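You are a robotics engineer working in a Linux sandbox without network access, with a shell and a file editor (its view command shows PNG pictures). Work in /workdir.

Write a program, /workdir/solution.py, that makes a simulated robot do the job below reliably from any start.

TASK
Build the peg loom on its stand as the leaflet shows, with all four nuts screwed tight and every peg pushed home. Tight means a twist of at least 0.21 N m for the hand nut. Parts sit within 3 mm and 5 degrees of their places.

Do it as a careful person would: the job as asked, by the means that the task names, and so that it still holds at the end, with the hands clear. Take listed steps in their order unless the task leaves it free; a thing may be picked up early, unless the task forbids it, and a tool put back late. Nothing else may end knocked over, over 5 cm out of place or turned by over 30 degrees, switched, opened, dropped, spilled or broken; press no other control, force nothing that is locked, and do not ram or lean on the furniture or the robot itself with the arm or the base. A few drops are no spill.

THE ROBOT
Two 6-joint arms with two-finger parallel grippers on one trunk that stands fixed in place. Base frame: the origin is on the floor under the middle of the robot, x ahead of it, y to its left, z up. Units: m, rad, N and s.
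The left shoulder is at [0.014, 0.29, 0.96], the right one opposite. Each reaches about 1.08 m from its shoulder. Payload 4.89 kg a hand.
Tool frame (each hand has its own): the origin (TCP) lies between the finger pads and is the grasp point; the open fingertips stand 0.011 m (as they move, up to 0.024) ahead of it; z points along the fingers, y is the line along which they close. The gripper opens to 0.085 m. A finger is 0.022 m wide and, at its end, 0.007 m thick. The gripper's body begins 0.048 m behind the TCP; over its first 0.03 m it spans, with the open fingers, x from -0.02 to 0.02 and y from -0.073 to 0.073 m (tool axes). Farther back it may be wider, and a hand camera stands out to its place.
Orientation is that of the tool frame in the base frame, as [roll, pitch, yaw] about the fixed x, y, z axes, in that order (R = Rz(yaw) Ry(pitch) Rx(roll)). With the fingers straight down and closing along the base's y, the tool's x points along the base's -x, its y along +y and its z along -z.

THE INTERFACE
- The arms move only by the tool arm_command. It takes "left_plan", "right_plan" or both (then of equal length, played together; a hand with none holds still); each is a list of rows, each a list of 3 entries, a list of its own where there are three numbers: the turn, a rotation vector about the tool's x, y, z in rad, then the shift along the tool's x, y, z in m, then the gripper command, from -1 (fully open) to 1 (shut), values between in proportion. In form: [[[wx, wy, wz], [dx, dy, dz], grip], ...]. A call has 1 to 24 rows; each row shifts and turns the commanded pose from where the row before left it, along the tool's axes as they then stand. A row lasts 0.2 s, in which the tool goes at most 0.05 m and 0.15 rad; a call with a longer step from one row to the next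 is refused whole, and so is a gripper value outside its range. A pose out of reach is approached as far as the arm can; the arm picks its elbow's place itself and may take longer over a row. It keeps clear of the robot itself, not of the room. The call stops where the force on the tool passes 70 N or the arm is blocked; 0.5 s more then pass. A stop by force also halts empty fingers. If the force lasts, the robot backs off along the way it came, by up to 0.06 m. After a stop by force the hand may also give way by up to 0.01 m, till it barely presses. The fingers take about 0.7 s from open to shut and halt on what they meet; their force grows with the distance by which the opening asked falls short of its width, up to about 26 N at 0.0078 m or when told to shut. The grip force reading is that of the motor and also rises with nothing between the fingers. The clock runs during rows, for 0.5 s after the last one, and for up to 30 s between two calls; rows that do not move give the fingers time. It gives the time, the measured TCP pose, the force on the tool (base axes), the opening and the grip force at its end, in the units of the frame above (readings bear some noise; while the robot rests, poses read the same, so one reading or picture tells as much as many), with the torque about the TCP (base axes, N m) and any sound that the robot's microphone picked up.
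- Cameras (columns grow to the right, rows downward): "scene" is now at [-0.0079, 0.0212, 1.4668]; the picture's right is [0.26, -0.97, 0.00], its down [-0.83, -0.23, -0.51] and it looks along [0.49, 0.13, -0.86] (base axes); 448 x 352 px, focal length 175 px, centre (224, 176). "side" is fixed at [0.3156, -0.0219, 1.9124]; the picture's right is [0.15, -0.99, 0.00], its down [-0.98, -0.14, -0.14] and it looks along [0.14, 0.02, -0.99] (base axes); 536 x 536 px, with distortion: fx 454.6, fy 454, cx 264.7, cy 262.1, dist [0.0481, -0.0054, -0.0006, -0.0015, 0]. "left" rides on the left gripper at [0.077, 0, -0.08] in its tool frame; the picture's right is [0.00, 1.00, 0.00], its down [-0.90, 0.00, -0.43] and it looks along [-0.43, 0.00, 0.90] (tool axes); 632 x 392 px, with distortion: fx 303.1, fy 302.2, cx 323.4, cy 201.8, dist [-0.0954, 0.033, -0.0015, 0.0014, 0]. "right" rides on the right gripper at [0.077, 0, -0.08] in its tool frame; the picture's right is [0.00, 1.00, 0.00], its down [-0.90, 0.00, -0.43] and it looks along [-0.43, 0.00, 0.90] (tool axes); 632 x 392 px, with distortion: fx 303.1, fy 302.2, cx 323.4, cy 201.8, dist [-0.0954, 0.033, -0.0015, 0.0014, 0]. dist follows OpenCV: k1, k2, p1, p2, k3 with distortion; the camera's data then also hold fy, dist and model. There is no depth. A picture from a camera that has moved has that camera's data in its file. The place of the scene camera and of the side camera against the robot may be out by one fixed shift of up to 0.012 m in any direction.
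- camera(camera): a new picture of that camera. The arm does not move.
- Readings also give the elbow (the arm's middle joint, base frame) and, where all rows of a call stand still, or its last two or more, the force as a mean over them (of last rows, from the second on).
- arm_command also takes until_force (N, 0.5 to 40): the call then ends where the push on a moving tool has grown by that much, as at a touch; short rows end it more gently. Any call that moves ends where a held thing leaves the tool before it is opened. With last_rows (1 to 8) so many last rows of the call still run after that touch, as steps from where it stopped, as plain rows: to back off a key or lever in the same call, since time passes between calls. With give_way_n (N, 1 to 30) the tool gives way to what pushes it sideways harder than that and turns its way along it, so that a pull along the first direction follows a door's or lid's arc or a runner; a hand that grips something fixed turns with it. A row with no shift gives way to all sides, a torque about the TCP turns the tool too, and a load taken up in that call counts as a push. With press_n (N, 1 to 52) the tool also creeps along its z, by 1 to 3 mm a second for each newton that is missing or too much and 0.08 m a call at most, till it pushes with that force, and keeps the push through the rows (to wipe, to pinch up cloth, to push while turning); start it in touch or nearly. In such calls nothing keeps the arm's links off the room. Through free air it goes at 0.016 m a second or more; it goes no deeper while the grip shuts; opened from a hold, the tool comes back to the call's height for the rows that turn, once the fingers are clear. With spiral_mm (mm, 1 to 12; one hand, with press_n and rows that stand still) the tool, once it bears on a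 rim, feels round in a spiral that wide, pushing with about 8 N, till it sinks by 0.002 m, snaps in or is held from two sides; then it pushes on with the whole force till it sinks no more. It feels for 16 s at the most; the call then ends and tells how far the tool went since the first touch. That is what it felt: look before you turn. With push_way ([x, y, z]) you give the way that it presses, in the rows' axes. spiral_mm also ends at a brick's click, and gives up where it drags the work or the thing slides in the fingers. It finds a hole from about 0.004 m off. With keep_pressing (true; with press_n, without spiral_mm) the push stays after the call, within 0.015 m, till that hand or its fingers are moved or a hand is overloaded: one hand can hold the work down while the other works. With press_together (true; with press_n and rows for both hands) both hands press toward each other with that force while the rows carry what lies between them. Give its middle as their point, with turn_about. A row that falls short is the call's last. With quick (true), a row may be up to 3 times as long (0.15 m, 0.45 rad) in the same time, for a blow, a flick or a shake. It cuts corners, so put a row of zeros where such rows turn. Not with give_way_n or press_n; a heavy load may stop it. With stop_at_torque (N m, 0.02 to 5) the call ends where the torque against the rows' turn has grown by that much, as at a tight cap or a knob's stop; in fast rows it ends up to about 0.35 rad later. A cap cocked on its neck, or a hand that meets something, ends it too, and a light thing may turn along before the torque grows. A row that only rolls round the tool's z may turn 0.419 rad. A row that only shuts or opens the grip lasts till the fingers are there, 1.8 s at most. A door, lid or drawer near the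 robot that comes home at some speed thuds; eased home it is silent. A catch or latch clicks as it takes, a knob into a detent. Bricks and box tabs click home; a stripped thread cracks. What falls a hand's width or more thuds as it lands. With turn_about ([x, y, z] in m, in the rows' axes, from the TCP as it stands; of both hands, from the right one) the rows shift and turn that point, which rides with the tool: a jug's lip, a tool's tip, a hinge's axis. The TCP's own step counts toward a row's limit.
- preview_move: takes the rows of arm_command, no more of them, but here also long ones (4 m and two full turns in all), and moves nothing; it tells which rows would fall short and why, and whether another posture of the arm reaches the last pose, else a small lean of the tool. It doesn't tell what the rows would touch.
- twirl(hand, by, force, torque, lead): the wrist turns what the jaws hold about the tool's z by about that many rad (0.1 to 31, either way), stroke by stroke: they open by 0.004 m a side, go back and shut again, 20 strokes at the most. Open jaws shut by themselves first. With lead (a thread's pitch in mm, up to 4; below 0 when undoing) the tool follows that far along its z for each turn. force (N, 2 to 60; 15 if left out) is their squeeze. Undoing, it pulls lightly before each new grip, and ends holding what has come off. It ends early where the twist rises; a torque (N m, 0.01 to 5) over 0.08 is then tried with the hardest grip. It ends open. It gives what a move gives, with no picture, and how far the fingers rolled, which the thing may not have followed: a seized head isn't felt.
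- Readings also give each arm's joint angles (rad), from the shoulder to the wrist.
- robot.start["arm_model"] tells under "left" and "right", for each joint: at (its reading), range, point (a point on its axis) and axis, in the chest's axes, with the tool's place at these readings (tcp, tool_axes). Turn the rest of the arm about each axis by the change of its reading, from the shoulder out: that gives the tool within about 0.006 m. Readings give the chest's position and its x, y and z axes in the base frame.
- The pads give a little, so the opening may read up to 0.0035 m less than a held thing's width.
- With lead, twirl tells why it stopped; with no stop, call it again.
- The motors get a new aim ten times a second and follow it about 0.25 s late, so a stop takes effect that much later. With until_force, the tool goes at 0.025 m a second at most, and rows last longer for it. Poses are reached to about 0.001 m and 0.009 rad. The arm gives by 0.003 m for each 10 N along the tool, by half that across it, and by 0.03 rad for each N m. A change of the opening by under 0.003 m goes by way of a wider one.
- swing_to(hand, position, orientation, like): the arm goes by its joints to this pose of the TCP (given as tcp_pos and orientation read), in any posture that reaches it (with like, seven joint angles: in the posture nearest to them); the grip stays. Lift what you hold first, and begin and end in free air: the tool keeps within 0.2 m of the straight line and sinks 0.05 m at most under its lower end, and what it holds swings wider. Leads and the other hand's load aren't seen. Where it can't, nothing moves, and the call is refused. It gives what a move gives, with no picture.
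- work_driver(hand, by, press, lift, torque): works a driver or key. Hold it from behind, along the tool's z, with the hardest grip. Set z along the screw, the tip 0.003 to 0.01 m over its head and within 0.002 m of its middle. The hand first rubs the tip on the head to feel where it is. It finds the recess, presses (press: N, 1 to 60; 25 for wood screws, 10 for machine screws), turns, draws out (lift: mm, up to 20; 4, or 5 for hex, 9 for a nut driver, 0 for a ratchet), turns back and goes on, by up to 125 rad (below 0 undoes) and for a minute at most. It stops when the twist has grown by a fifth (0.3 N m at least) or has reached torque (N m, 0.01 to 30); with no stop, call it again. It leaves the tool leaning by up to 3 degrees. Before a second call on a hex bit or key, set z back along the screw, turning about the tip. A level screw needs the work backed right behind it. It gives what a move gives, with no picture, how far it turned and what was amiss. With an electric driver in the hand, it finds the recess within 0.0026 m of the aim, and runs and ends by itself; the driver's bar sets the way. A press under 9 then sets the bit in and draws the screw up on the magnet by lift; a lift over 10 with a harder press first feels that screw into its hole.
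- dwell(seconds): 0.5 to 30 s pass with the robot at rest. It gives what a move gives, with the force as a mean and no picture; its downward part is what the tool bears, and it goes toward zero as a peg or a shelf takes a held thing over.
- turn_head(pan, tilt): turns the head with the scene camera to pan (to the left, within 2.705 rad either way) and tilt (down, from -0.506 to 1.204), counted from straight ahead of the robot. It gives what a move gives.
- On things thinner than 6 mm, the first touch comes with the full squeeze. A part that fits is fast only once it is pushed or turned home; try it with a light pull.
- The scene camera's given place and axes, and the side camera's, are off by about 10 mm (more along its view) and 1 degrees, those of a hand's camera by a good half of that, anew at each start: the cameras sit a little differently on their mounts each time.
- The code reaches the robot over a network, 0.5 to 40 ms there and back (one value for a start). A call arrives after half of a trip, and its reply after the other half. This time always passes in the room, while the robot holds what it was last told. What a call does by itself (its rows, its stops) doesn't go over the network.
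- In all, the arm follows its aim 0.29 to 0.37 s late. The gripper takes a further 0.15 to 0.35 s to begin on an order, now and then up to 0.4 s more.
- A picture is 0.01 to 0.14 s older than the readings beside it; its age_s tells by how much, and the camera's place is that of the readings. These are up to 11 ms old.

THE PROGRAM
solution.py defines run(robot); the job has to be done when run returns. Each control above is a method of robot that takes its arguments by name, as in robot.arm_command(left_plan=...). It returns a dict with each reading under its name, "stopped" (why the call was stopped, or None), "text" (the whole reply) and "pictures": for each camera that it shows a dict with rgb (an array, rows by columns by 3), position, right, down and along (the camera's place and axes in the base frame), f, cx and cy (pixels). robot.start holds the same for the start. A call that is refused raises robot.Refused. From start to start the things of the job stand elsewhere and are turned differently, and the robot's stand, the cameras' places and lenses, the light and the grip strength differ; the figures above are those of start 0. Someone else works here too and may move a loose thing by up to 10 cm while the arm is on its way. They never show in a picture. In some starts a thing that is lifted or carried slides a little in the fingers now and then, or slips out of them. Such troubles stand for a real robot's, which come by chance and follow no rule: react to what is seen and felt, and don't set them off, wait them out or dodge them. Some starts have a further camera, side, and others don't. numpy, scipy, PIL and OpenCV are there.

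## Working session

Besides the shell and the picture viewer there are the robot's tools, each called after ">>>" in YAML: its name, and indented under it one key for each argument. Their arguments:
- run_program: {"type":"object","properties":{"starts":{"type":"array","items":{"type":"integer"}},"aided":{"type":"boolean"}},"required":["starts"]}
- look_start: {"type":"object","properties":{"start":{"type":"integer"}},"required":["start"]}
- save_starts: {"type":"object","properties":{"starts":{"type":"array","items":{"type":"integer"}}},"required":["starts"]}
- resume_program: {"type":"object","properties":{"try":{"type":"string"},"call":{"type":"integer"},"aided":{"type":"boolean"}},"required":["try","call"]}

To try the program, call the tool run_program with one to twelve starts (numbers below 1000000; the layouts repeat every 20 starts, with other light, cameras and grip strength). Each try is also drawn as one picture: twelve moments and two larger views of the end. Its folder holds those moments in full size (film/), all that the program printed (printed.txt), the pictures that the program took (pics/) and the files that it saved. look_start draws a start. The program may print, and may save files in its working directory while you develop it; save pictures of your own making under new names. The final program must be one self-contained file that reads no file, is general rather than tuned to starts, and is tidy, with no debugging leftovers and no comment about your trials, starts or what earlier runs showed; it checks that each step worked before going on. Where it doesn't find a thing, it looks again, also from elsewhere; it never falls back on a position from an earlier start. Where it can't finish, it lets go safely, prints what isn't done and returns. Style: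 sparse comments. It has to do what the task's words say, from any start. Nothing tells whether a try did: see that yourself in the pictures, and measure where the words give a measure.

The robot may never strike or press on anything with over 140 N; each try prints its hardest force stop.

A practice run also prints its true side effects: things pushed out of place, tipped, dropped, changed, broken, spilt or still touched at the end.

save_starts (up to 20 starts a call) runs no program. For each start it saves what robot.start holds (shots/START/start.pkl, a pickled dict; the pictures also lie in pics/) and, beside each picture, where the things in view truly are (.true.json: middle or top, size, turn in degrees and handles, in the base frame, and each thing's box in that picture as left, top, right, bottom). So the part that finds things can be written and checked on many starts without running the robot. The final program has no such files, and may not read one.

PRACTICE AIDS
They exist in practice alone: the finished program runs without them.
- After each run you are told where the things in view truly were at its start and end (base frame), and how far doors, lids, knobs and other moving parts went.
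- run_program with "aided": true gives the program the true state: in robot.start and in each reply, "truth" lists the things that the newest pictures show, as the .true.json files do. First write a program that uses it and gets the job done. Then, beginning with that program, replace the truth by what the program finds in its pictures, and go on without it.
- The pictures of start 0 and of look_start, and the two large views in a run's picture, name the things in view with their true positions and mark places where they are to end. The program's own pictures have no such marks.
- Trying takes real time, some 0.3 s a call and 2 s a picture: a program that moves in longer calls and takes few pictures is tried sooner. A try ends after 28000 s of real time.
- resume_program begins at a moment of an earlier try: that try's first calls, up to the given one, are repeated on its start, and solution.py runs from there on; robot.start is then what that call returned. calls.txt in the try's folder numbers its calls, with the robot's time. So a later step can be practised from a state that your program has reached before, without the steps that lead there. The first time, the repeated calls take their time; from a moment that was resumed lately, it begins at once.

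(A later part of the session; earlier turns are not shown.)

```bash
cd /workdir; cat src/b_view.py src/bb_fit.py
```

```text
COLOURS = {
    'table': lambda red, blue, light: ramp(np.hypot(red, blue), 0.09, 0.05),
    'warm': lambda red, blue, light: ramp(red, 0.05, 0.11) * ramp(red - blue, -0.08, -0.02),
    'pale': lambda red, blue, light: ramp(red, 0.04, 0.09) * ramp(light * np.exp(-red), 0.65, 0.95),
    'green': lambda red, blue, light: ramp(blue, -0.05, -0.11) * ramp(red, 0.08, 0.02),
    'tan': lambda red, blue, light: ramp(red - blue, 0.2, 0.3) * ramp(red, 0.06, 0.12) * ramp(red + blue, 0.24, 0.17),
    'pine': lambda red, blue, light: ramp(red, 0.05, 0.1) * ramp(red + blue, 0.26, 0.19),
    'ivory': lambda red, blue, light: ramp(red, 0.05, 0.1) * ramp(red - blue, 0.38, 0.26),
    'orange': lambda red, blue, light: ramp(red, 0.2, 0.3) * ramp(0.4 * red - blue, 0.36, 0.44),
    'teal': lambda red, blue, light: ramp(red - blue, -0.15, -0.3),
}


class View:
    """One picture of a hand camera, freed of distortion, with the hand's pose when it was taken."""

    def __init__(self, picture, arm):
        self.arm, self.hand, self.width = arm, arm.T, arm.width
        u, _, vt = np.linalg.svd(np.array([picture[k] for k in ('right', 'down', 'along')]).T)
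        self.given = pose(picture['position'], u @ vt)
        self.K = np.array([[picture['f'], 0, picture['cx']], [0, picture.get('fy', picture['f']), picture['cy']], [0, 0, 1]])
        rgb = np.ascontiguousarray(picture['rgb'])
        self.size = rgb.shape[1::-1]
        maps = cv2.initUndistortRectifyMap(self.K, np.array(picture.get('dist', np.zeros(5)), float), None, self.K, self.size, cv2.CV_32FC1)
        self.rgb = cv2.remap(rgb.astype(np.float32), *maps, cv2.INTER_CUBIC, borderMode=cv2.BORDER_REPLICATE).clip(0, 255)
        self.remount(arm.mount)
        self.blank_fingers()
        self.balance()

    def blank_fingers(self):
        self.blind = np.full(self.size[::-1], 9, np.float32)
        self.blind[3:-3, 3:-3] = 0
        for low, high in hand_boxes(self.width)[:8]:
            self.paint(self.blind, apply(self.hand, grid(*zip(low, high))), 9, 5 if self.arm.mount.any() else 25)

    def balance(self):
        """Refers the colours to that of the table close by."""
        soft = cv2.GaussianBlur(self.rgb, (0, 0), 0.8) + 6
        hue = np.log(soft[..., ::2] / soft[..., 1:2])
        usable = (self.blind == 0) & (soft[..., 1] > 40)
        for width in (0.06, 0.04, 0.025):
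            weight = np.exp(-0.5 * ((hue[::4, ::4] - self.arm.tone) ** 2).sum(2) / width ** 2) * usable[::4, ::4]
            if weight.mean() > 0.05:
                self.arm.tone = (hue[::4, ::4] * weight[..., None]).sum((0, 1)) / weight.sum()
        table = np.float32(usable & (norm(hue - self.arm.tone, axis=2) < 0.05))[::4, ::4]
        level = np.median(soft[::4, ::4, 1][table > 0]) if table.any() else 128
        mean = np.float32(level * np.exp([self.arm.tone[0], 0, self.arm.tone[1]]))
        blur = lambda image: cv2.GaussianBlur(image, (0, 0), 7)
        local = (blur(soft[::4, ::4] * table[..., None]) + 0.02 * mean) / (blur(table)[..., None] + 0.02)
        self.plain = soft / mean
        self.relative = soft / cv2.resize(local, self.size)
        self.masks = {}

    def mask(self, colour):
        """How much each pixel looks like a colour, from 0 to 1."""
        if colour not in self.masks:
            light = self.relative[..., 1]
            red, blue = np.log(self.relative[..., 0] / light), np.log(self.relative[..., 2] / light)
            self.masks[colour] = np.float32(COLOURS[colour](red, blue, light))
        return self.masks[colour]

    def paint(self, image, corners, value, rim):
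        corners = corners[(corners - self.p) @ self.T[:3, 2] > 0.004]
        if len(corners):
            hull = cv2.convexHull(self.project(corners).round().clip(-20000, 20000).astype(np.int32))
            cv2.fillConvexPoly(image, hull, value)
            cv2.polylines(image, [hull], True, value, rim)

    def cover(self, things, image=None):
        """For each pixel, the top of the highest known solid on or next to it."""
        layer = np.zeros_like(self.blind)
        for corners in sorted((apply(t.T, s.corners) for t in things for s in t.shape.solids), key=lambda c: c[:, 2].max()):
            self.paint(layer, corners, corners[:, 2].max(), 4)
        return np.maximum(layer, self.blind if image is None else image)

    def remount(self, mount):
        self.T = self.given @ pose(mount[:3], turn(mount[3:]))
        self.p = self.T[:3, 3]
        self.P = self.K @ inverse(self.T)[:3]

    def project(self, points):
        h = (np.reshape(points, (-1, 3)) @ self.P[:, :3].T + self.P[:, 3]).reshape(np.shape(points))
        return h[..., :2] / np.maximum(h[..., 2:], 1e-3)

    def shows(self, thing):
        return np.mean(self.sample(self.blind, self.project(thing.cloud[::7]), 9) == 0)

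    def onto(self, uv, z):
        """Where the rays of these pixels meet the height z."""
        uv = np.asarray(uv, float)
        rays = np.concatenate([uv, np.ones(uv.shape[:-1] + (1,))], -1) @ np.linalg.inv(self.P[:, :3]).T
        return self.p + rays * (z - self.p[2]) / np.minimum(rays[..., 2:], -1e-3)

    @staticmethod
    def sample(image, uv, outside=0):
        flat = uv.reshape(-1, uv.shape[-2], 2).astype(np.float32)
        return cv2.remap(image, flat, None, cv2.INTER_LINEAR, borderValue=outside).reshape(uv.shape[:-1] + image.shape[2:])



FLAT, UPRIGHT, FREE = np.eye(6)[[0, 1, 5]], np.eye(6)[[0, 1, 2, 5]], np.eye(6)


def nudged(T, twist):
    return pose(T[:3, 3] + twist[:3], turn(twist[3:]) @ T[:3, :3])


def outline(view, points, flat):
    """Evenly spaced points on the picture outline of a face or a convex solid, with the outward normals."""
    uv = view.project(points)
    ring = np.argsort(heading((uv - uv.mean(0)).T)) if flat else cv2.convexHull(uv.astype(np.float32), returnPoints=False)[:, 0]
    ring = np.r_[ring, ring[0]]
    sides = np.diff(uv[ring], axis=0)
    lengths = norm(sides, axis=1) + 1e-9
    ends = np.cumsum(lengths)
    count = int(np.clip(ends[-1] / 3, 14, 200))
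    at = (np.arange(count) + 0.5) / count * ends[-1]
    i = np.searchsorted(ends, at)
    share = ((ends[i] - at) / lengths[i])[:, None]
    return points[ring[i]] * share + points[ring[i + 1]] * (1 - share), (sides[i] / lengths[i, None])[:, ::-1] * (1, -1)


class Edges:
    """The visible outlines of a thing in one view, matched to the edges of the picture within reach (m)."""

    def __init__(self, view, thing, cover, reach):
        self.view, self.bore = view, thing.shape is NUT
        pieces = [(np.zeros((0, 3)), np.zeros((0, 2)), np.zeros((0, 5)))]
        for solid in thing.shape.solids:
            top = apply(thing.T, solid.corners)[:, 2].max()
            for points, contrast, facing, mark in solid.outlines:
                points = apply(thing.T, points)
                if facing is not None:
                    facing, sight = thing.T[:3, :3] @ facing, view.p - points.mean(0)
                    if facing @ sight < 0.25 * norm(sight) or not (facing[2] > 0.6 or mark and len(points) > 4):
                        continue
                if ((points - view.p) @ view.T[:3, 2]).min() > 0.02:
                    points, normals = outline(view, points, facing is not None)
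                    pieces.append((points, normals, np.tile([*contrast, top, mark], (len(points), 1))))
        points, normals, extra = map(np.concatenate, zip(*pieces))
        uv = view.project(points)
        if len(points):
            seen = view.sample(view.cover([thing], cover), uv, 9) < extra[:, 3] + 0.002
            on_edge = (np.abs(apply(inverse(thing.T), points)) > thing.shape.half - 1e-5).sum(1) > 1
            seen &= ~(on_edge & (extra[:, 4] > 0))
            points, normals, extra, uv = points[seen], normals[seen], extra[seen], uv[seen]
        self.points, self.normals, self.mark = apply(inverse(thing.T), points), normals, extra[:, 4] > 0
        self.found, self.weight, self.hit = uv, np.zeros(len(uv)), np.zeros(len(uv), bool)
        if len(points):
            self.match(uv, extra[:, :3], view.K[0, 0] / norm(points - view.p, axis=1).mean(), reach)

    def match(self, uv, contrast, scale, reach):
        reach = int(np.clip(reach * scale, 2, 24) + 0.5)
        along = np.arange(-reach - 1, reach + 1.1, 0.5)
        line = uv[:, None] + self.normals[:, None] * along[:, None]
        rgb = self.view.sample(self.view.plain, line)
        signal = np.einsum('ntc,nc->nt', rgb, contrast)
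        fall = (signal[:, :-4] - signal[:, 4:]) / (rgb[:, 2:-2].mean(2) + 0.5)
        inside = np.where(self.mark[:, None], 1, 1 - self.view.sample(self.view.mask('table'), line[:, 2:-2] - 2 * self.normals[:, None]))
        rows, offsets = np.arange(len(uv)), along[2:-2]
        best = np.argmax(fall * inside * np.exp(-0.5 * (offsets / reach) ** 2), axis=1)
        for _ in range(2):
            best = best.clip(1, len(offsets) - 2)
            slope = signal[:, :-4] - signal[:, 4:]
            before, peak, after = (slope[rows, best + k] for k in (-1, 0, 1))
            offset = offsets[best] + np.clip(0.25 * (after - before) / np.maximum(2 * peak - before - after, 1e-6), -0.5, 0.5)
            best = best + (after > peak) - (before > peak)
        best = best.clip(0, len(offsets) - 1)
        self.weight = ramp(fall[rows, best], 0.025, 0.07) * inside[rows, best]
        if self.bore and self.mark.any():
            # The brass ring may look light or dark, so only the bore's middle counts, not its size.
            circle = np.c_[self.normals, np.ones(len(uv))][self.mark]
            offset[self.mark] -= np.clip(np.linalg.lstsq(circle, offset[self.mark], rcond=None)[0][2], -0.0012 * scale, 0.0012 * scale)
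        self.found = uv + self.normals * offset[:, None]
        self.hit = (self.weight > 0.3) & (np.abs(offset) < 0.7 + 0.0004 * scale)

    def offsets(self, T):
        return ((self.view.project(apply(T, self.points)) - self.found) * self.normals).sum(1)

    def misfit(self, T):
        return self.offsets(T) * self.weight * (1 + self.mark)


class Fit:
    """Moves a thing along the given freedoms until its outlines lie on the edges of the views."""

    def __init__(self, thing, views, others, freedoms=FLAT, reach=0.005):
        self.shape, self.T = thing.shape, thing.T
        covers = [view.cover(others) for view in views]
        for width in [w for w in (0.012, 0.008, 0.005, 0.003, 0.002, 0.0015) if w <= reach] if len(freedoms) else []:
            edges, start = [Edges(view, self, cover, width) for view, cover in zip(views, covers)], self.T
            scale = freedoms / np.repeat([1000, 1000 * norm(self.shape.half)], 3)
            misfit = lambda x: np.concatenate([e.misfit(nudged(start, x @ scale)) for e in edges] + [0.1 * x])
            step = least_squares(misfit, np.zeros(len(scale)), loss='soft_l1' if width > 0.003 else 'cauchy', f_scale=0.6, xtol=1e-3, ftol=1e-4).x
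            self.T = nudged(start, step @ scale)
        self.edges = [Edges(view, self, cover, 0.002) for view, cover in zip(views, covers)]
        hit, mark = (np.concatenate([getattr(e, name) for e in self.edges]) for name in ('hit', 'mark'))
        self.count = len(hit)
        self.quality = hit[~mark].sum() / ((~mark).sum() + 5)
        self.marks = (hit[mark].sum() + 2) / (mark.sum() + 4)
        self.score = (hit - 0.5) @ (1 + 2 * mark) / (len(hit) + 20)
        self.p = self.T[:3, 3]
        self.good = self.quality > (0.55 if self.shape.long else 0.4) and self.marks > 0.35

    def weakest(self):
        """The share of matching edges for the shift or turn on the table that has the least of them."""
        moves = [nudged(self.T, twist) for twist in FLAT / np.repeat([1000, 1000 * norm(self.shape.half)], 3)]
        J = np.concatenate([np.array([e.offsets(T) - e.offsets(self.T) for T in moves]).T for e in self.edges])
        hit = np.concatenate([e.hit for e in self.edges])
        return np.linalg.eigvals(np.linalg.solve(J.T @ J + 10 * np.eye(3), J[hit].T @ J[hit])).real.min()


def best_fit(thing, views, others, freedoms=FLAT, reach=0.005):
    """As Fit, but also tries a nut's other lobes and a lying peg's other end."""
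    upright = abs(thing.T[2, 2]) > 0.5
    angles = (0, np.pi / 6) if thing.shape is NUT and upright else (0, np.pi) if thing.shape is PEG and not upright else (0,)
    return max((Fit(Thing(thing.shape, spun(thing.T, a)), views, others, freedoms, reach) for a in angles), key=lambda fit: fit.score)


class Map:
    """What the views show at one height, on a square grid around a centre."""

    def __init__(self, views, centre, half, pitch, z, others=(), floor=0.0):
        steps = np.arange(-int(half / pitch), int(half / pitch) + 1) * pitch
        self.points = np.stack([*np.meshgrid(centre[0] + steps, centre[1] + steps), np.full((len(steps),) * 2, z)], -1).astype(np.float32)
        self.views, self.uv = views, [view.project(self.points).astype(np.float32) for view in views]
        self.valid = np.array([view.sample(view.cover(others), uv, 9) < floor + 0.003 for view, uv in zip(views, self.uv)])
        self.seen = self.valid.any(0)

    def layers(self, colour):
        return np.array([view.sample(view.mask(colour), uv) for view, uv in zip(self.views, self.uv)]) * self.valid

    def mean(self, colour):
        return (self.layers(colour).sum(0) / np.maximum(self.valid.sum(0), 1)).astype(np.float32)


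def template(shape, T, pitch):
    """The shape's foot and a ring around it, as two kernels."""
    n = int((norm(shape.half[:2] if T[2, 2] > 0.9 else shape.half) + 0.014) / pitch) + 1
    foot, whole = np.zeros((2, 2 * n + 1, 2 * n + 1), np.uint8)
    for solid in shape.solids:
        cloud = apply(T, solid.cloud)
        for image, points in ((foot, cloud[cloud[:, 2] < 0.05]), (whole, cloud)):
            if len(points):
                cv2.fillConvexPoly(image, cv2.convexHull(((points[:, :2] / pitch + n) * 16).astype(np.int32)), 1, shift=4)
    away = lambda image: cv2.distanceTransform(1 - image, cv2.DIST_L2, 3) * pitch
    foot = cv2.erode(foot, np.ones((3, 3))) if min(shape.half[:2]) > 3 * pitch else foot
    ring = (away(foot) < 0.008 + 2 * pitch) & (away(whole) > 0.002)
    return np.float32(foot / foot.sum()), np.float32(ring / ring.sum())


def candidates(shape, rest, views, others, table, centre, radius, least=0.35, most=16):
    """Poses on the table at which the shape, in one way of resting, matches the colours."""
    extent = np.abs(apply(rest, shape.cloud)).max(0)
    pitch = 0.004 if min(shape.half[:2]) > 0.01 and shape is not NUT else 0.002 if shape is PEG else 0.003
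    level = 0 if shape is LEAFLET else max(rest[2, 3], 0.006 if rest[2, 3] else 0.01)
    area = Map(views, centre, radius + max(extent[:2]), pitch, table + level, others, table)
    bare = np.maximum(area.layers('table'), area.layers('teal') * (shape is not BLOCK)).max(0)
    inside, outside = (area.mean(shape.colour) * (1 - bare) - 0.5) * area.seen, (bare - 0.5) * area.seen
    period = 2 * np.pi if shape is LEAFLET else np.pi
    yaws = [0.0] if shape in (NUT, PEG) and abs(rest[2, 2]) > 0.9 else np.arange(0, period, min(2 * pitch / max(extent[:2]), 0.26))
    best, angle = np.full(bare.shape, -1.0), np.zeros(bare.shape)
    for yaw in yaws:
        foot, ring = template(shape, pose(0 * X, turn(yaw * Z)) @ rest, pitch)
        score = sum(cv2.filter2D(np.float32(image), -1, kernel, borderType=cv2.BORDER_CONSTANT) for image, kernel in ((inside, foot), (outside, ring)))
        angle[score > best] = yaw
        best = np.maximum(best, score)
    peaks = np.argwhere((best > least) & (best == ndimage.maximum_filter(best, 2 * int(0.012 / pitch) + 1)))
    peaks = sorted(map(tuple, peaks), key=lambda i: -best[i])[:most]
    return [(best[i], pose([*area.points[i][:2], table], turn(angle[i] * Z)) @ rest) for i in peaks]


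def calibrate(arm, views, things, landmarks, table):
    """Finds how the camera sits on the hand, with the landmarks' poses; gives the table's height and the misfit."""
    for reach in (0.012, 0.005, 0.002):
        matches = []
        for view, (i, thing) in itertools.product(views, enumerate(landmarks)):
            if view.shows(thing) > 0.4:
                fit = Fit(thing, [view], [t for t in things if t is not thing], UPRIGHT if reach > 0.005 else FLAT, reach)
                if fit.quality > 0.55 and fit.count > 60:
                    matches.append((i, fit.edges[0]))
        if len({id(edges.view) for _, edges in matches}) < 4:
            raise Trouble(f'the {arm.side} camera saw too little to be calibrated')

        def unpack(x):
            for view in views:
                view.remount(x[:6])
            return [nudged(thing.T, twist @ FLAT + x[6] * np.eye(6)[2]) for thing, twist in zip(landmarks, x[7:].reshape(-1, 3))]

        def misfit(x):
            poses = unpack(x)
            return np.concatenate([edges.misfit(poses[i]) for i, edges in matches] + [30 * x])

        start = np.r_[arm.mount, np.zeros(1 + 3 * len(landmarks))]
        result = least_squares(misfit, start, loss='soft_l1' if reach > 0.005 else 'cauchy', f_scale=0.6, x_scale='jac', ftol=1e-4)
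        for thing, T in zip(landmarks, unpack(result.x)):
            thing.T = T
        arm.mount, table = result.x[:6], table + result.x[6]
        for view in views:
            view.blank_fingers()
    return table, np.median(np.abs(result.fun))


def find(shape, views, others, table, centre, radius, most):
    """Verified poses of a shape on the table, the best first."""
    fits = []
    for rest in shape.rests:
        for _, T in candidates(shape, rest, views, others, table, centre, radius, most=most):
            thing = Thing(shape, T)
            near = sorted((v for v in views if v.shows(thing) > 0.5), key=lambda v: norm(v.p - thing.p))[:5]
            if near and shape is ROD:
                thing.T = Fit(thing, near, others, UPRIGHT).T
                thing.T[2, 3] = table + (0.018 if thing.p[2] > table + 0.012 else 0.006)
            if near:
                fits.append(best_fit(thing, near, others))
    kept = []
    for fit in sorted(fits, key=lambda f: -f.score):
        if fit.good and all(not overlap(fit, other) for other in kept):
            kept.append(fit)
    return kept


def colour_volume(colour, views, others, cells):
    """How much the views agree that each cell holds a colour which no known thing accounts for."""
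    votes, count = 0, 0
    for view in views:
        uv, mask = view.project(cells), view.mask(colour)
        alike = [t for t in others if view.sample(mask, view.project(t.cloud)).mean() > 0.25 * view.shows(t)]
        match, fresh = view.sample(mask, uv), view.sample(view.cover(alike), uv) == 0
        visible = view.sample(view.cover(others), uv, 9) < cells[..., 2] + 0.003
        votes, count = votes + visible * (match * fresh - 1.5 * (1 - match)), count + visible
    return np.float32(votes / np.maximum(count, 2.5))


def best_line(volume, length, slope):
    """The stretch of that length on which a volume is highest, as its mean, middle and direction, all in cells."""
    rng, sure = np.random.default_rng(0), np.argwhere(volume > max(0.5 * volume.max(), 0.2))
    if not len(sure):
        return 0, 0 * X, X
    first, second = sure[rng.integers(len(sure), size=(2, 4000))]
    middle, way = first + 0.0, np.where(norm(second - first, axis=1)[:, None] < length, second - first, 0) + rng.normal(0, 0.5, first.shape)
    for spread in (0, 2, 1, 0.5, 0.3):
        way = way / norm(way[:, :2], axis=1)[:, None]
        way[:, 2] = way[:, 2].clip(-slope, slope)
        way = way / norm(way, axis=1)[:, None]
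        points = middle[:, None] + way[:, None] * np.linspace(-0.5, 0.5, 25)[:, None] * length
        means = ndimage.map_coordinates(volume, points.T, order=1, cval=-1).mean(0) - 0.1 * np.abs(way[:, 2])
        best = np.argsort(-means)[:40]
        result = means[best[0]], middle[best[0]], way[best[0]]
        middle, way = np.tile(middle[best], (40, 1)), np.tile(way[best], (40, 1))
        middle = middle + rng.normal(0, spread or 1, middle.shape) + way * rng.normal(0, length * (spread or 3) / 15, (len(way), 1))
        way = way + rng.normal(0, 2 * (spread or 1) / length, way.shape)
    return result


def find_astray(shape, views, others, table, centre, allowed):
    """A part that lies on or against other things, and how sure that is."""
    pitch, radius = (0.004, 0.28) if shape.long else (0.003, 0.18)
    steps = np.arange(-radius, radius, pitch)
    cells = np.stack(np.meshgrid(centre[0] + steps, centre[1] + steps, table + np.arange(0.001, 0.1, pitch), indexing='ij'), -1)
    volume = colour_volume(HUE[shape], views, others, cells)
    volume[~allowed(cells[:, :, 0].reshape(-1, 3)).reshape(volume.shape[:2])] = -0.1
    volume = ndimage.gaussian_filter(volume, 0.3 * shape.half.min() / pitch, mode='nearest')
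    mean, middle, way = best_line(volume, 1.8 * shape.half.max() / pitch, 1.5 if shape is PEG else 0.5)
    if mean < 0.15:
        return None, 0
    along = turn(heading(way) * Z) @ turn(-np.arcsin(way[2]) * Y)
    turns = {PEG: (np.pi / 2 * Y, -np.pi / 2 * Y), ROD: [0 * X], NUT: (0 * X, np.pi / 2 * X)}.get(shape, np.arange(4)[:, None] * np.pi / 2 * X)
    rough = [Thing(shape, pose(cells[0, 0, 0] + pitch * middle, along @ turn(v))) for v in turns]
    fit = max((best_fit(thing, views, others, FREE, 0.008) for thing in rough), key=lambda f: f.score)
    part = Thing(shape, fit.T) if fit.good else rough[0]
    part.astray = True
    return part, mean + 0.5 * fit.good


def overlap(a, b):
    inside = np.abs(apply(inverse(a.T) @ b.T, b.shape.cloud)) < a.shape.half + 0.001
    return inside.all(1).mean() > 0.1
```

```bash
cd /workdir; cat src/d_bench.py; cat devtail.py mk.py lg.py; cat x2.py x3.py
```

```text
def gaps(T, boxes, cloud):
    """How far each point of the cloud is from the nearest of the boxes at pose T."""
    points = apply(inverse(T), cloud).astype(np.float32)
    middle, half = np.float32(boxes.mean(1)), np.float32(np.diff(boxes, axis=1)[:, 0] / 2)
    each = [np.abs(points[None, :, k] - middle[:, k, None]) - half[:, k, None] for k in range(3)]
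    return np.maximum(np.maximum(each[0], each[1]), each[2]).min(0)


def lowest(T, boxes):
    return T[2, 3] + (boxes * T[2, :3]).min(1).sum(1).min()


class Bench:
    """What is known of the table and the things on it."""

    def __init__(self, views):
        centre = np.mean([view.onto(view.K[:2, 2], HIGH - 0.4) for view in views], axis=0)
        self.table = min(np.arange(HIGH - 0.6, HIGH - 0.25, 0.01), key=lambda z: self.discord(views, centre, z))
        self.stand, self.fixtures, self.loose, self.built = None, [], [], []
        self.clutter, self.border = np.zeros((0, 3)), None
        for shape, count, least in ((STAND, 1, 0.55), (BLOCK, 1, 0.55), (BAR, 2, 0.5), (RAIL, 2, 0.55)):
            for _, T in candidates(shape, shape.rests[0], views, self.things, self.table, centre, 0.58, least):
                thing = Thing(shape, T)
                same = [other for other in self.things if other.shape is shape]
                if len(same) == count or any(norm(other.p - thing.p) < 0.025 for other in same):
                    continue
                if shape is STAND:
                    self.stand = thing
                else:
                    (self.loose if shape in KIT else self.fixtures).append(thing)
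            if self.stand is None:
                raise Trouble('the stand is not in sight')
        self.find_leaflets(views)

    def find_leaflets(self, views):
        """Takes every pale upright sheet that faces the stand for a leaflet; the foot of a wall may count too."""
        self.fixtures, sheets = [thing for thing in self.fixtures if thing.shape is not LEAFLET], []
        for _, T in candidates(LEAFLET, np.eye(4), views, self.things, self.table, self.stand.p, 0.4, 0.5, 40):
            if apply(inverse(T), self.stand.p)[0] < -0.1 and all(norm(sheet.p - T[:3, 3]) > 0.15 for sheet in sheets):
                sheets.append(Thing(LEAFLET, T))
        self.fixtures += sheets[:4]

    @staticmethod
    def discord(views, centre, z):
        area = Map(views, centre, 0.45, 0.008, z)
        mean, several = area.mean('table'), area.valid.sum(0) > 1
        return ((area.layers('table') - mean) ** 2 * area.valid).sum(0)[several].sum() / (mean * area.valid.sum(0))[several].sum()

    @property
    def things(self):
        return [self.stand] * (self.stand is not None) + self.fixtures + self.built + self.loose

    def others(self, *things):
        return [thing for thing in self.things if thing not in things]

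    def cloud(self, *without):
        return np.concatenate([thing.cloud for thing in self.others(*without)])

    def missing(self, shape):
        return KIT[shape] - sum(thing.shape is shape for thing in self.built + self.loose)

    def calibrate(self, arm, views):
        landmarks = [thing for thing in self.things if thing.shape in (STAND, BLOCK, BAR, RAIL)]
        table, misfit = calibrate(arm, views, self.things, landmarks, self.table)
        for thing in self.others(*landmarks):
            thing.T = shifted(thing.T, (table - self.table) * Z)
        self.table = table
        return misfit

    def chart(self, views):
        """Notes the table's border and where things of no known shape stand on it."""
        area = Map(views, self.stand.p, 0.7, 0.006, self.table + 0.005, self.things, self.table)
        bare = area.layers('table').max(0) > 0.5
        labels = ndimage.label(ndimage.binary_opening(bare, iterations=2) | ~area.seen & (ndimage.distance_transform_edt(~bare) < 6))[0]
        top = bare & (labels == np.bincount(labels[bare & (labels > 0)]).argmax())
        self.border = cv2.convexHull(area.points[top][:, :2].copy())
        inside = cv2.fillConvexPoly(np.zeros(bare.shape, np.uint8), cv2.convexHull(np.argwhere(top)[:, ::-1].astype(np.int32)), 1)
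        strange = ndimage.binary_opening(ndimage.binary_erosion(inside, iterations=3) & area.seen & ~bare, np.ones((6, 6)))
        self.clutter = np.concatenate([area.points[::2, ::2][strange[::2, ::2]] + z * Z for z in (0.04, 0.11)])

    def measure_loom(self, views, reach=0.005):
        """Fits the stand with all that is built on it as one body."""
        solids = STAND.solids + [s.moved(t.seat) for t in self.built for s in t.shape.solids if t.shape is not NUT]
        others = self.others(self.stand, *(t for t in self.built if t.shape is not NUT))
        loom, fits = Shape('loom', 'warm', solids), []
        for shift in grid((0, 0.01, -0.01), (0, 0.01, -0.01), [0]):
            fits.append(Fit(Thing(loom, self.stand.T @ pose(shift)), views, others, FLAT, reach))
            if fits[-1].weakest() > 0.4:
                break
        fit = max(fits, key=Fit.weakest)
        self.note('loom w%.2f' % fit.weakest(), fit, np.r_[(fit.p - self.stand.p)[:2], wrap(heading(fit.T[:3, 0]) - heading(self.stand.T[:3, 0]))])
        if fit.quality < 0.45 or fit.weakest() < 0.25:
            return False
        self.place_stand(fit.T)
        return True

    def place_stand(self, T):
        self.stand.T = T
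        for thing in self.built:
            thing.T = T @ thing.seat

    def update(self, views, centre, radius):
        """Checks the things in view and searches for the parts that are not accounted for."""
        sight = lambda thing: sorted((v for v in views if v.shows(thing) > 0.6), key=lambda v: norm(v.p - thing.p))[:4]
        if sight(self.stand) and not self.measure_loom(sight(self.stand), reach=0.008):
            old, others = self.stand.T, self.others(self.stand, *self.built)
            for _, T in candidates(STAND, STAND.rests[0], views, others, self.table, self.stand.p, 0.15, 0.1, 4):
                self.place_stand(T if T[:3, 0] @ old[:3, 0] > 0 else spun(T, np.pi))
                if self.measure_loom(sight(self.stand) or views, reach=0.012):
                    break
                self.place_stand(old)
        self.loose = [thing for thing in self.loose if not thing.astray]
        for thing in self.loose[:]:
            if sight(thing):
                fit = best_fit(thing, sight(thing), self.others(thing))
                if fit.good:
                    thing.T = fit.T
                elif fit.count > 20:
                    self.loose.remove(thing)
        for shape in KIT:
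            if self.missing(shape) > 0:
                others = [thing for thing in self.things if thing.shape is not RACK or shape is not ROD]
                fits = find(shape, views, others, self.table, centre, radius, 2 * self.missing(shape) + 4)
                fits = [fit for fit in fits if not any(overlap(thing, fit) for thing in self.loose + self.built)]
                for fit in fits[:self.missing(shape)]:
                    self.loose.append(Thing(shape, fit.T))
                    self.clutter = self.clutter[cKDTree(self.loose[-1].cloud[:, :2]).query(self.clutter[:, :2])[0] > 0.02]
            rods = [thing for thing in self.loose if thing.shape is ROD and thing.p[2] > self.table + 0.012]
            if len(rods) == 2:
                rack = Thing(RACK, pose([*(rods[0].p + rods[1].p)[:2] / 2, self.table], rods[0].T[:3, :3]))
                self.fixtures = [thing for thing in self.fixtures if thing.shape is not RACK] + [rack]

    def open_to_parts(self, points):
        """Which points are over the table, apart from the clutter and not under or behind a leaflet."""
        planes = ConvexHull(self.border[:, 0]).equations
        allowed = (points[:, :2] @ planes[:, :2].T + planes[:, 2]).max(1) < 0
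        for sheet in (thing for thing in self.fixtures if thing.shape is LEAFLET):
            x, y, _ = apply(inverse(sheet.T), points).T
            allowed &= (x < -0.01) | (x > 0.25) | (np.abs(y) > 0.25)
        return allowed & (cKDTree(self.clutter[:, :2]).query(points[:, :2])[0] > 0.02)

    def find_astray(self, shape, views, centre):
        return find_astray(shape, views, self.things, self.table, centre, self.open_to_parts)

    def fills(self, part, seat):
        target = Thing(part.shape, self.stand.T @ seat)
        error = (part.p - target.p) * (1, 1, 0.25 if part.shape is NUT else 1)
        return norm(error) < 0.0025 and part.upright and abs(part.axis @ target.axis) > 0.997

    def in_the_way(self, part):
        return part.astray or (np.abs(apply(inverse(self.stand.T), part.cloud)[:, :2]) < (0.098, 0.117)).all(1).any()

    def count_built(self, part, seat):
        self.loose.remove(part)
        self.built.append(part)
        part.seat, part.astray = seat, False

    def due(self):
        """The steps whose places are still empty."""
        return [(shape, seat) for shape, seat in STEPS if not any(t.shape is shape and np.allclose(t.seat[:2, 3], seat[:2, 3]) for t in self.built)]

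    def spots(self, part, turns):
        """Free places on the table for a part in one of these orientations, each with a penalty."""
        taken = cKDTree(np.r_[self.cloud(part), self.clutter][:, :2])
        cells = grid(*[np.arange(-0.4, 0.41, 0.025)] * 2) + self.stand.p[:2]
        options = []
        for R in turns:
            body = part.shape.cloud @ R.T
            probes = body[::len(body) // 12, :2]
            room = taken.query(cells[:, None] + probes)[0].min(1)
            for cell, gap in zip(cells[room > 0.025], room[room > 0.025]):
                inside = min(cv2.pointPolygonTest(self.border, tuple(cell + end), True) for end in probes[[0, -1]])
                penalty = 100 * max(0.07 - min(gap, inside), 0) + 8 * norm(cell - part.p[:2])
                if inside > 0.035:
                    options.append((penalty, pose([*cell, self.table - body[:, 2].min()], R)))
        return sorted(options, key=lambda option: option[0])


# ---- development only ----
import pickle, time, os, traceback, copy
np.set_printoptions(precision=2, suppress=True, linewidth=170)
LOG = open('log.txt', 'a')
T0 = time.time()
SH = {s.name: s for s in (STAND, BLOCK, BAR, RAIL, ROD, NUT, PEG, LEAFLET, RACK)}


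class Proxy:
    def __init__(self, robot):
        self.robot, self.start, self.n, self.t, self.truth, self.pics = robot, robot.start, 0, 0, None, 0

    def __getattr__(self, name):
        def call(**k):
            self.n += 1
            r = getattr(self.robot, name)(**k)
            self.t = r.get('time_s', self.t)
            if r.get('truth'):
                self.truth = r['truth']
            if name == 'camera':
                self.pics += 1
            if r.get('stopped'):
                log('   stop:', r['stopped'][:150], {x: k[x] for x in k if 'plan' not in x})
            snd = [l for l in r.get('text', '').split('\n') if re.search('sound|thud|click|crack', l)]
            if snd:
                log('   sound:', snd)
            return r
        return call


def log(*a):
    print('%4d %4.0f %4.0f' % (PROXY.n, PROXY.t, time.time() - T0), *a, file=LOG, flush=True)


def _note(self, label, fit, values):
    log('  ', label, '' if fit is None else 'q%.2f m%.2f n%d' % (fit.quality, fit.marks, fit.count), 1000 * np.asarray(values))


Builder.note = Bench.note = _note
_print = print


def print(*a, **k):
    if 'file' not in k:
        log('PRINT', *a)
    _print(*a, **k)


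def dump(b):
    th = lambda t: (t.shape.name, t.T, t.seat)
    B = b.bench
    return dict(start={k: v for k, v in b.arms[0].start0.items()}, arm=b.arms.index(b.arm), arms=[(a.mount, a.tone, a.order) for a in b.arms],
                table=B.table, clutter=B.clutter, border=B.border, stand=th(B.stand), fixtures=[th(t) for t in B.fixtures],
                loose=[th(t) for t in B.loose], built=[th(t) for t in B.built], extra={k: v for k, v in vars(b).items() if k not in ('arms', 'arm', 'bench', 'robot') and isinstance(v, (int, float, str, np.ndarray))})


def restore(robot, S):
    def th(x):
        t = Thing(SH[x[0]], x[1])
        t.seat = x[2]
        return t
    now = robot.start
    robot.start = S['start']
    b = Builder(robot)
    for a, (m, tone, order) in zip(b.arms, S['arms']):
        a.mount, a.tone, a.order, a.start0 = m, tone, order, S['start']
        if now is not None and 'left_tcp_pos' in now:
            a.read(now)
    b.arm = b.arms[S['arm']]
    B = b.bench = Bench.__new__(Bench)
    B.table, B.clutter, B.border, B.stand = S['table'], S['clutter'], S['border'], th(S['stand'])
    B.fixtures, B.loose, B.built = ([th(x) for x in S[k]] for k in ('fixtures', 'loose', 'built'))
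    vars(b).update(S['extra'])
    return b


def traced(cls, name, show=lambda *a: ''):
    f = getattr(cls, name)

    def g(self, *a, **k):
        log(name, show(self, *a))
        try:
            return f(self, *a, **k)
        except Trouble as t:
            log(' !', name, t)
            raise
    setattr(cls, name, g)


def _install(self, shape, seat):
    pickle.dump(dump(self), open('state_%04d.pkl' % PROXY.n, 'wb'))
    return '%s %s built %d loose %s' % (shape.name, seat[:2, 3] * 1000, len(self.bench.built), ''.join(t.shape.name[:2] + ('' if t.upright else '*') + ' ' for t in self.bench.loose))


traced(Builder, 'install', _install)
traced(Builder, 'take', lambda s, part, arm, g, w, slack: '%s %s at %s slack %.3f' % (arm.side, part.shape.name, part.p * 1000, slack))
for _n in ('search', 'recover', 'relay', 'set_down', 'tighten', 'overview', 'survey'):
    traced(Builder, _n)
traced(Bench, 'update')
_look = Arm.look


def look(self):
    reply = self.robot.camera(camera=self.side)
    pickle.dump(dict(side=self.side, T=self.T, width=self.width, mount=self.mount, tone=self.tone, pic={**reply['pictures'][self.side], 'rgb': cv2.imencode('.png', reply['pictures'][self.side]['rgb'])[1]}, truth=reply.get('truth'),
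                     things=[(t.shape.name, t.T) for t in BUILDER.bench.things] if BUILDER.bench else None, load=self.load and (self.load.shape.name, self.load.T)), open('view_%04d.pkl' % PROXY.n, 'wb'))
    log('   look', self.side, PROXY.pics)
    return View(reply['pictures'][self.side], self)


Arm.look = look
_Builder = Builder


def run(robot):
    global PROXY, BUILDER, Builder
    PROXY = Proxy(robot)
    if RESUME:
        PROXY.n = int(RESUME[-8:-4])
        Builder = _Builder
        BUILDER = restore(PROXY, pickle.load(open(RESUME, 'rb')))
        BUILDER.prepare = lambda: None
    else:
        BUILDER = _Builder(PROXY)
        for a in BUILDER.arms:
            a.start0 = {k: v for k, v in robot.start.items() if k != 'pictures'}
    if EXTRA:
        return EXTRA(BUILDER)
    try:
        BUILDER.work()
    except BaseException:
        log(traceback.format_exc())
        _print('CRASH', traceback.format_exc()[-300:])
    log('end')
import sys,glob
# mk.py [final] | mk.py [resume.pkl] [extra.py]
src=''.join(open(f).read() for f in sorted(glob.glob('/workdir/src/*.py')))
a=sys.argv[1:]
if a==['final']:
    import re
    src=re.sub(r"\n    def note\(self, \*args\):\n        pass\n","",src)
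    src=''.join(l for l in src.splitlines(True) if 'self.note(' not in l)
else:
    res=[x for x in a if x.endswith('.pkl')];ex=[x for x in a if x.endswith('.py')]
    src+=open('/workdir/devtail.py').read()+'\nRESUME = %r\nEXTRA = None\n'%('/workdir/'+res[0] if res else None)
    if ex: src+=open(ex[0]).read()
open('/workdir/solution.py','w').write(src)
compile(src,'solution.py','exec');print(len(src.splitlines()),'lines')
import sys,re,glob
# lg.py RUN [from] [to] [exclude regex]
f=glob.glob('/workdir/runs/%s*/log.txt'%sys.argv[1])[0]
a=int(sys.argv[2]) if len(sys.argv)>2 else 0;b=int(sys.argv[3]) if len(sys.argv)>3 else 99999
ex=sys.argv[4] if len(sys.argv)>4 else 'look|survey'
n=0
for l in open(f):
    m=re.match(r'\s*(\d+) ',l)
    if m and not a<=int(m[1])<=b: continue
    if re.search(ex,l): continue
    if 'stop: ' in l and 'asked' in l: n+=1;continue
    l=re.sub(r'\s+',' ',l.split(' loose ')[0]).strip()
    w=l.split(' ')
    if m: l=' '.join(w[:1]+w[3:])
    print(('(%d stops) '%n if n else '')+l[:170]);n=0


_insert = Builder.insert


def insert(self, goal):
    ok = _insert(self, goal)
    if ok and self.arm.load.shape is PEG and len(self.bench.built) in (10, 19):
        for i in range(2):
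            self.arm.step(shifted(self.arm.T, 0.002 * Z))
            log('PULL', self.arm.force, 1000 * (self.arm.p - goal[:3, 3]))
        self.arm.press(13)
        self.arm.relax(self.free)
    return ok


Builder.insert = insert


def tighten(self, nut):
    b = self
    k = sum(t.shape is NUT for t in b.bench.built)
    way = self.plan(nut, [(0, nut.T)])
    self.take(nut, *way)
    arm, free, bench = self.arm, self.free, self.bench
    z_seat = arm.p[2] - 0.0066
    low, high = self.wrist_range(arm.T)
    side = arm.side

    def probe(n=4):
        t = []
        for i in range(n):
            r = PROXY.arm_command(**{side + '_plan': arm.still(1)})
            arm.read(r)
            t.append(arm.torque[2])
        return np.mean(t), np.std(t)

    def series(tag, step, count, n=3, **options):
        out = []
        for i in range(count):
            arm.play([[[0, 0, step], [0, 0, 0], arm.order]] + arm.still(2), **options)
            first = arm.torque[2]
            m, s = probe(n)
            out.append((arm.q[5], (first + n * m) / (n + 1), s, 1000 * arm.width))
        out = np.array(out)
        log(tag, 'q %.2f..%.2f' % (out[0, 0], out[-1, 0]), 'T', ' '.join('%d' % round(100 * t) for t in out[:, 1]), '| sd %.2f' % out[:, 2].mean(), '| w', ' '.join('%.1f' % w for w in out[::2, 3]))

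    def see(tag, align=None, q=None):
        arm.load = None
        arm.grip(0.044)
        T = arm.T
        arm.step(shifted(T, 0.08 * Z))
        v = arm.look()
        bench.measure_loom([v], 0.008)
        nut.T = pose([*(bench.stand.T @ nut.seat)[:2, 3], bench.table + 0.065])
        f = best_fit(nut, [v], [], FLAT, 0.003)
        rel = wrap(heading(bench.stand.T[:3, 0]) - heading(f.T[:3, 0]), np.pi / 3)
        log(tag, 'SEE stand %.3f nut rel %.3f q%.2f' % (heading(bench.stand.T[:3, 0]), rel, f.quality))
        if q is not None:
            b.twist(q - arm.q[5])
        R = turn(swing(arm.R[:, 2], -Z)) @ arm.R
        if align is not None:
            R = turn(wrap(heading(f.T[:3, 0]) + align - heading(R[:, 1]), np.pi / 3) * Z) @ R
        G = pose([*f.p[:2], z_seat], R)
        arm.step(shifted(G, 0.02 * Z))
        arm.settle(G, 0.0005)
        log('   grip angle to lobe %.2f' % wrap(heading(f.T[:3, 0]) - heading(arm.R[:, 1]), np.pi / 3))

    def twirl(**k):
        t0 = PROXY.t
        r = PROXY.twirl(hand=side, **k)
        arm.read(r)
        arm.set_opening(0.044)
        log('twirl', k, 'took %.0f' % (PROXY.t - t0), 'z %.1f' % (1000 * (arm.p[2] - z_seat)), 'q %.2f' % arm.q[5], [l for l in r['text'].split('\n') if not re.match('left_|right_|chest|head|time_s', l)], {x: r[x] for x in r if not re.match('left_|right_|chest|head|time_s|text|pictures|truth', x)})

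    def run_down(stop):
        goal, height = pose([*nut.p[:2], arm.p[2]]), nut.seat[2, 3]
        while nut.seat[2, 3] > NUT_SEAT + stop + 1e-5:
            if arm.q[5] > high - 0.05:
                arm.grip(self.width + 0.011)
                self.twist(low - arm.q[5])
                arm.settle(pose(goal[:3, 3] + (nut.seat[2, 3] - height) * Z, turn(swing(arm.R[:, 2], -Z)) @ arm.R), 0.0007, 3)
                arm.grip(0)
            start = arm.q[5]
            ok = self.twist(min(high - start, (nut.seat[2, 3] - NUT_SEAT - stop) / PITCH * 2 * np.pi + 0.02), stop_at_torque=0.12)
            nut.seat = shifted(nut.seat, -PITCH * (arm.q[5] - start) / (2 * np.pi) * Z)
            log('  stroke %.2f w %.1f left %.2f' % (arm.q[5] - start, 1000 * arm.width, 1000 * (nut.seat[2, 3] - NUT_SEAT)), ok)
            if not ok and nut.seat[2, 3] < NUT_SEAT + 0.0006:
                break

    if k == 1:
        run_down(0.0002)
        see('near', np.pi / 6, -1.5)
        arm.grip(0)
        series('flats', 0.1, 26, 2)
        r = PROXY.dwell(seconds=1.0)
        log('dwell', [l for l in r['text'].split('\n') if side in l])
        see('after', np.pi / 6)
        arm.grip(0)
        series('undo', -0.04, 10)
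        see('undone', 0, -1.5)
        arm.grip(0)
        series('peaks', 0.08, 18)
        see('after')
    elif k == 2:
        twirl(by=31, lead=1.25, torque=0.3)
        twirl(by=12, lead=1.25, torque=0.3)
        see('twirl.3', np.pi / 6)
        twirl(by=3, lead=1.25, torque=0.3)
        see('twirl.3 again', np.pi / 6)
        twirl(by=3, lead=1.25, torque=0.45)
        see('twirl.45', np.pi / 6)
        arm.grip(0)
        series('undo', -0.04, 10)
        see('undone')
    elif k == 3:
        run_down(0.0002)
        see('near', np.pi / 6, -1.5)
        arm.grip(0)
        series('pressed', 0.12, 20, 1, press_n=10)
        see('after', np.pi / 6)
        arm.grip(0)
        series('undo', -0.04, 10)
        see('undone')
    else:
        twirl(by=31, lead=1.25, torque=0.25)
        twirl(by=12, lead=1.25, torque=0.25)
        see('twirl.25', np.pi / 6)
        arm.grip(0)
        series('more', 0.04, 12)
        see('after')
        raise SystemExit
    arm.step(shifted(arm.T, 0.05 * Z))
    nut.seat = pose([*nut.seat[:2, 3], NUT_SEAT])
    bench.place_stand(bench.stand.T)
    return True


Builder.tighten = tighten
```

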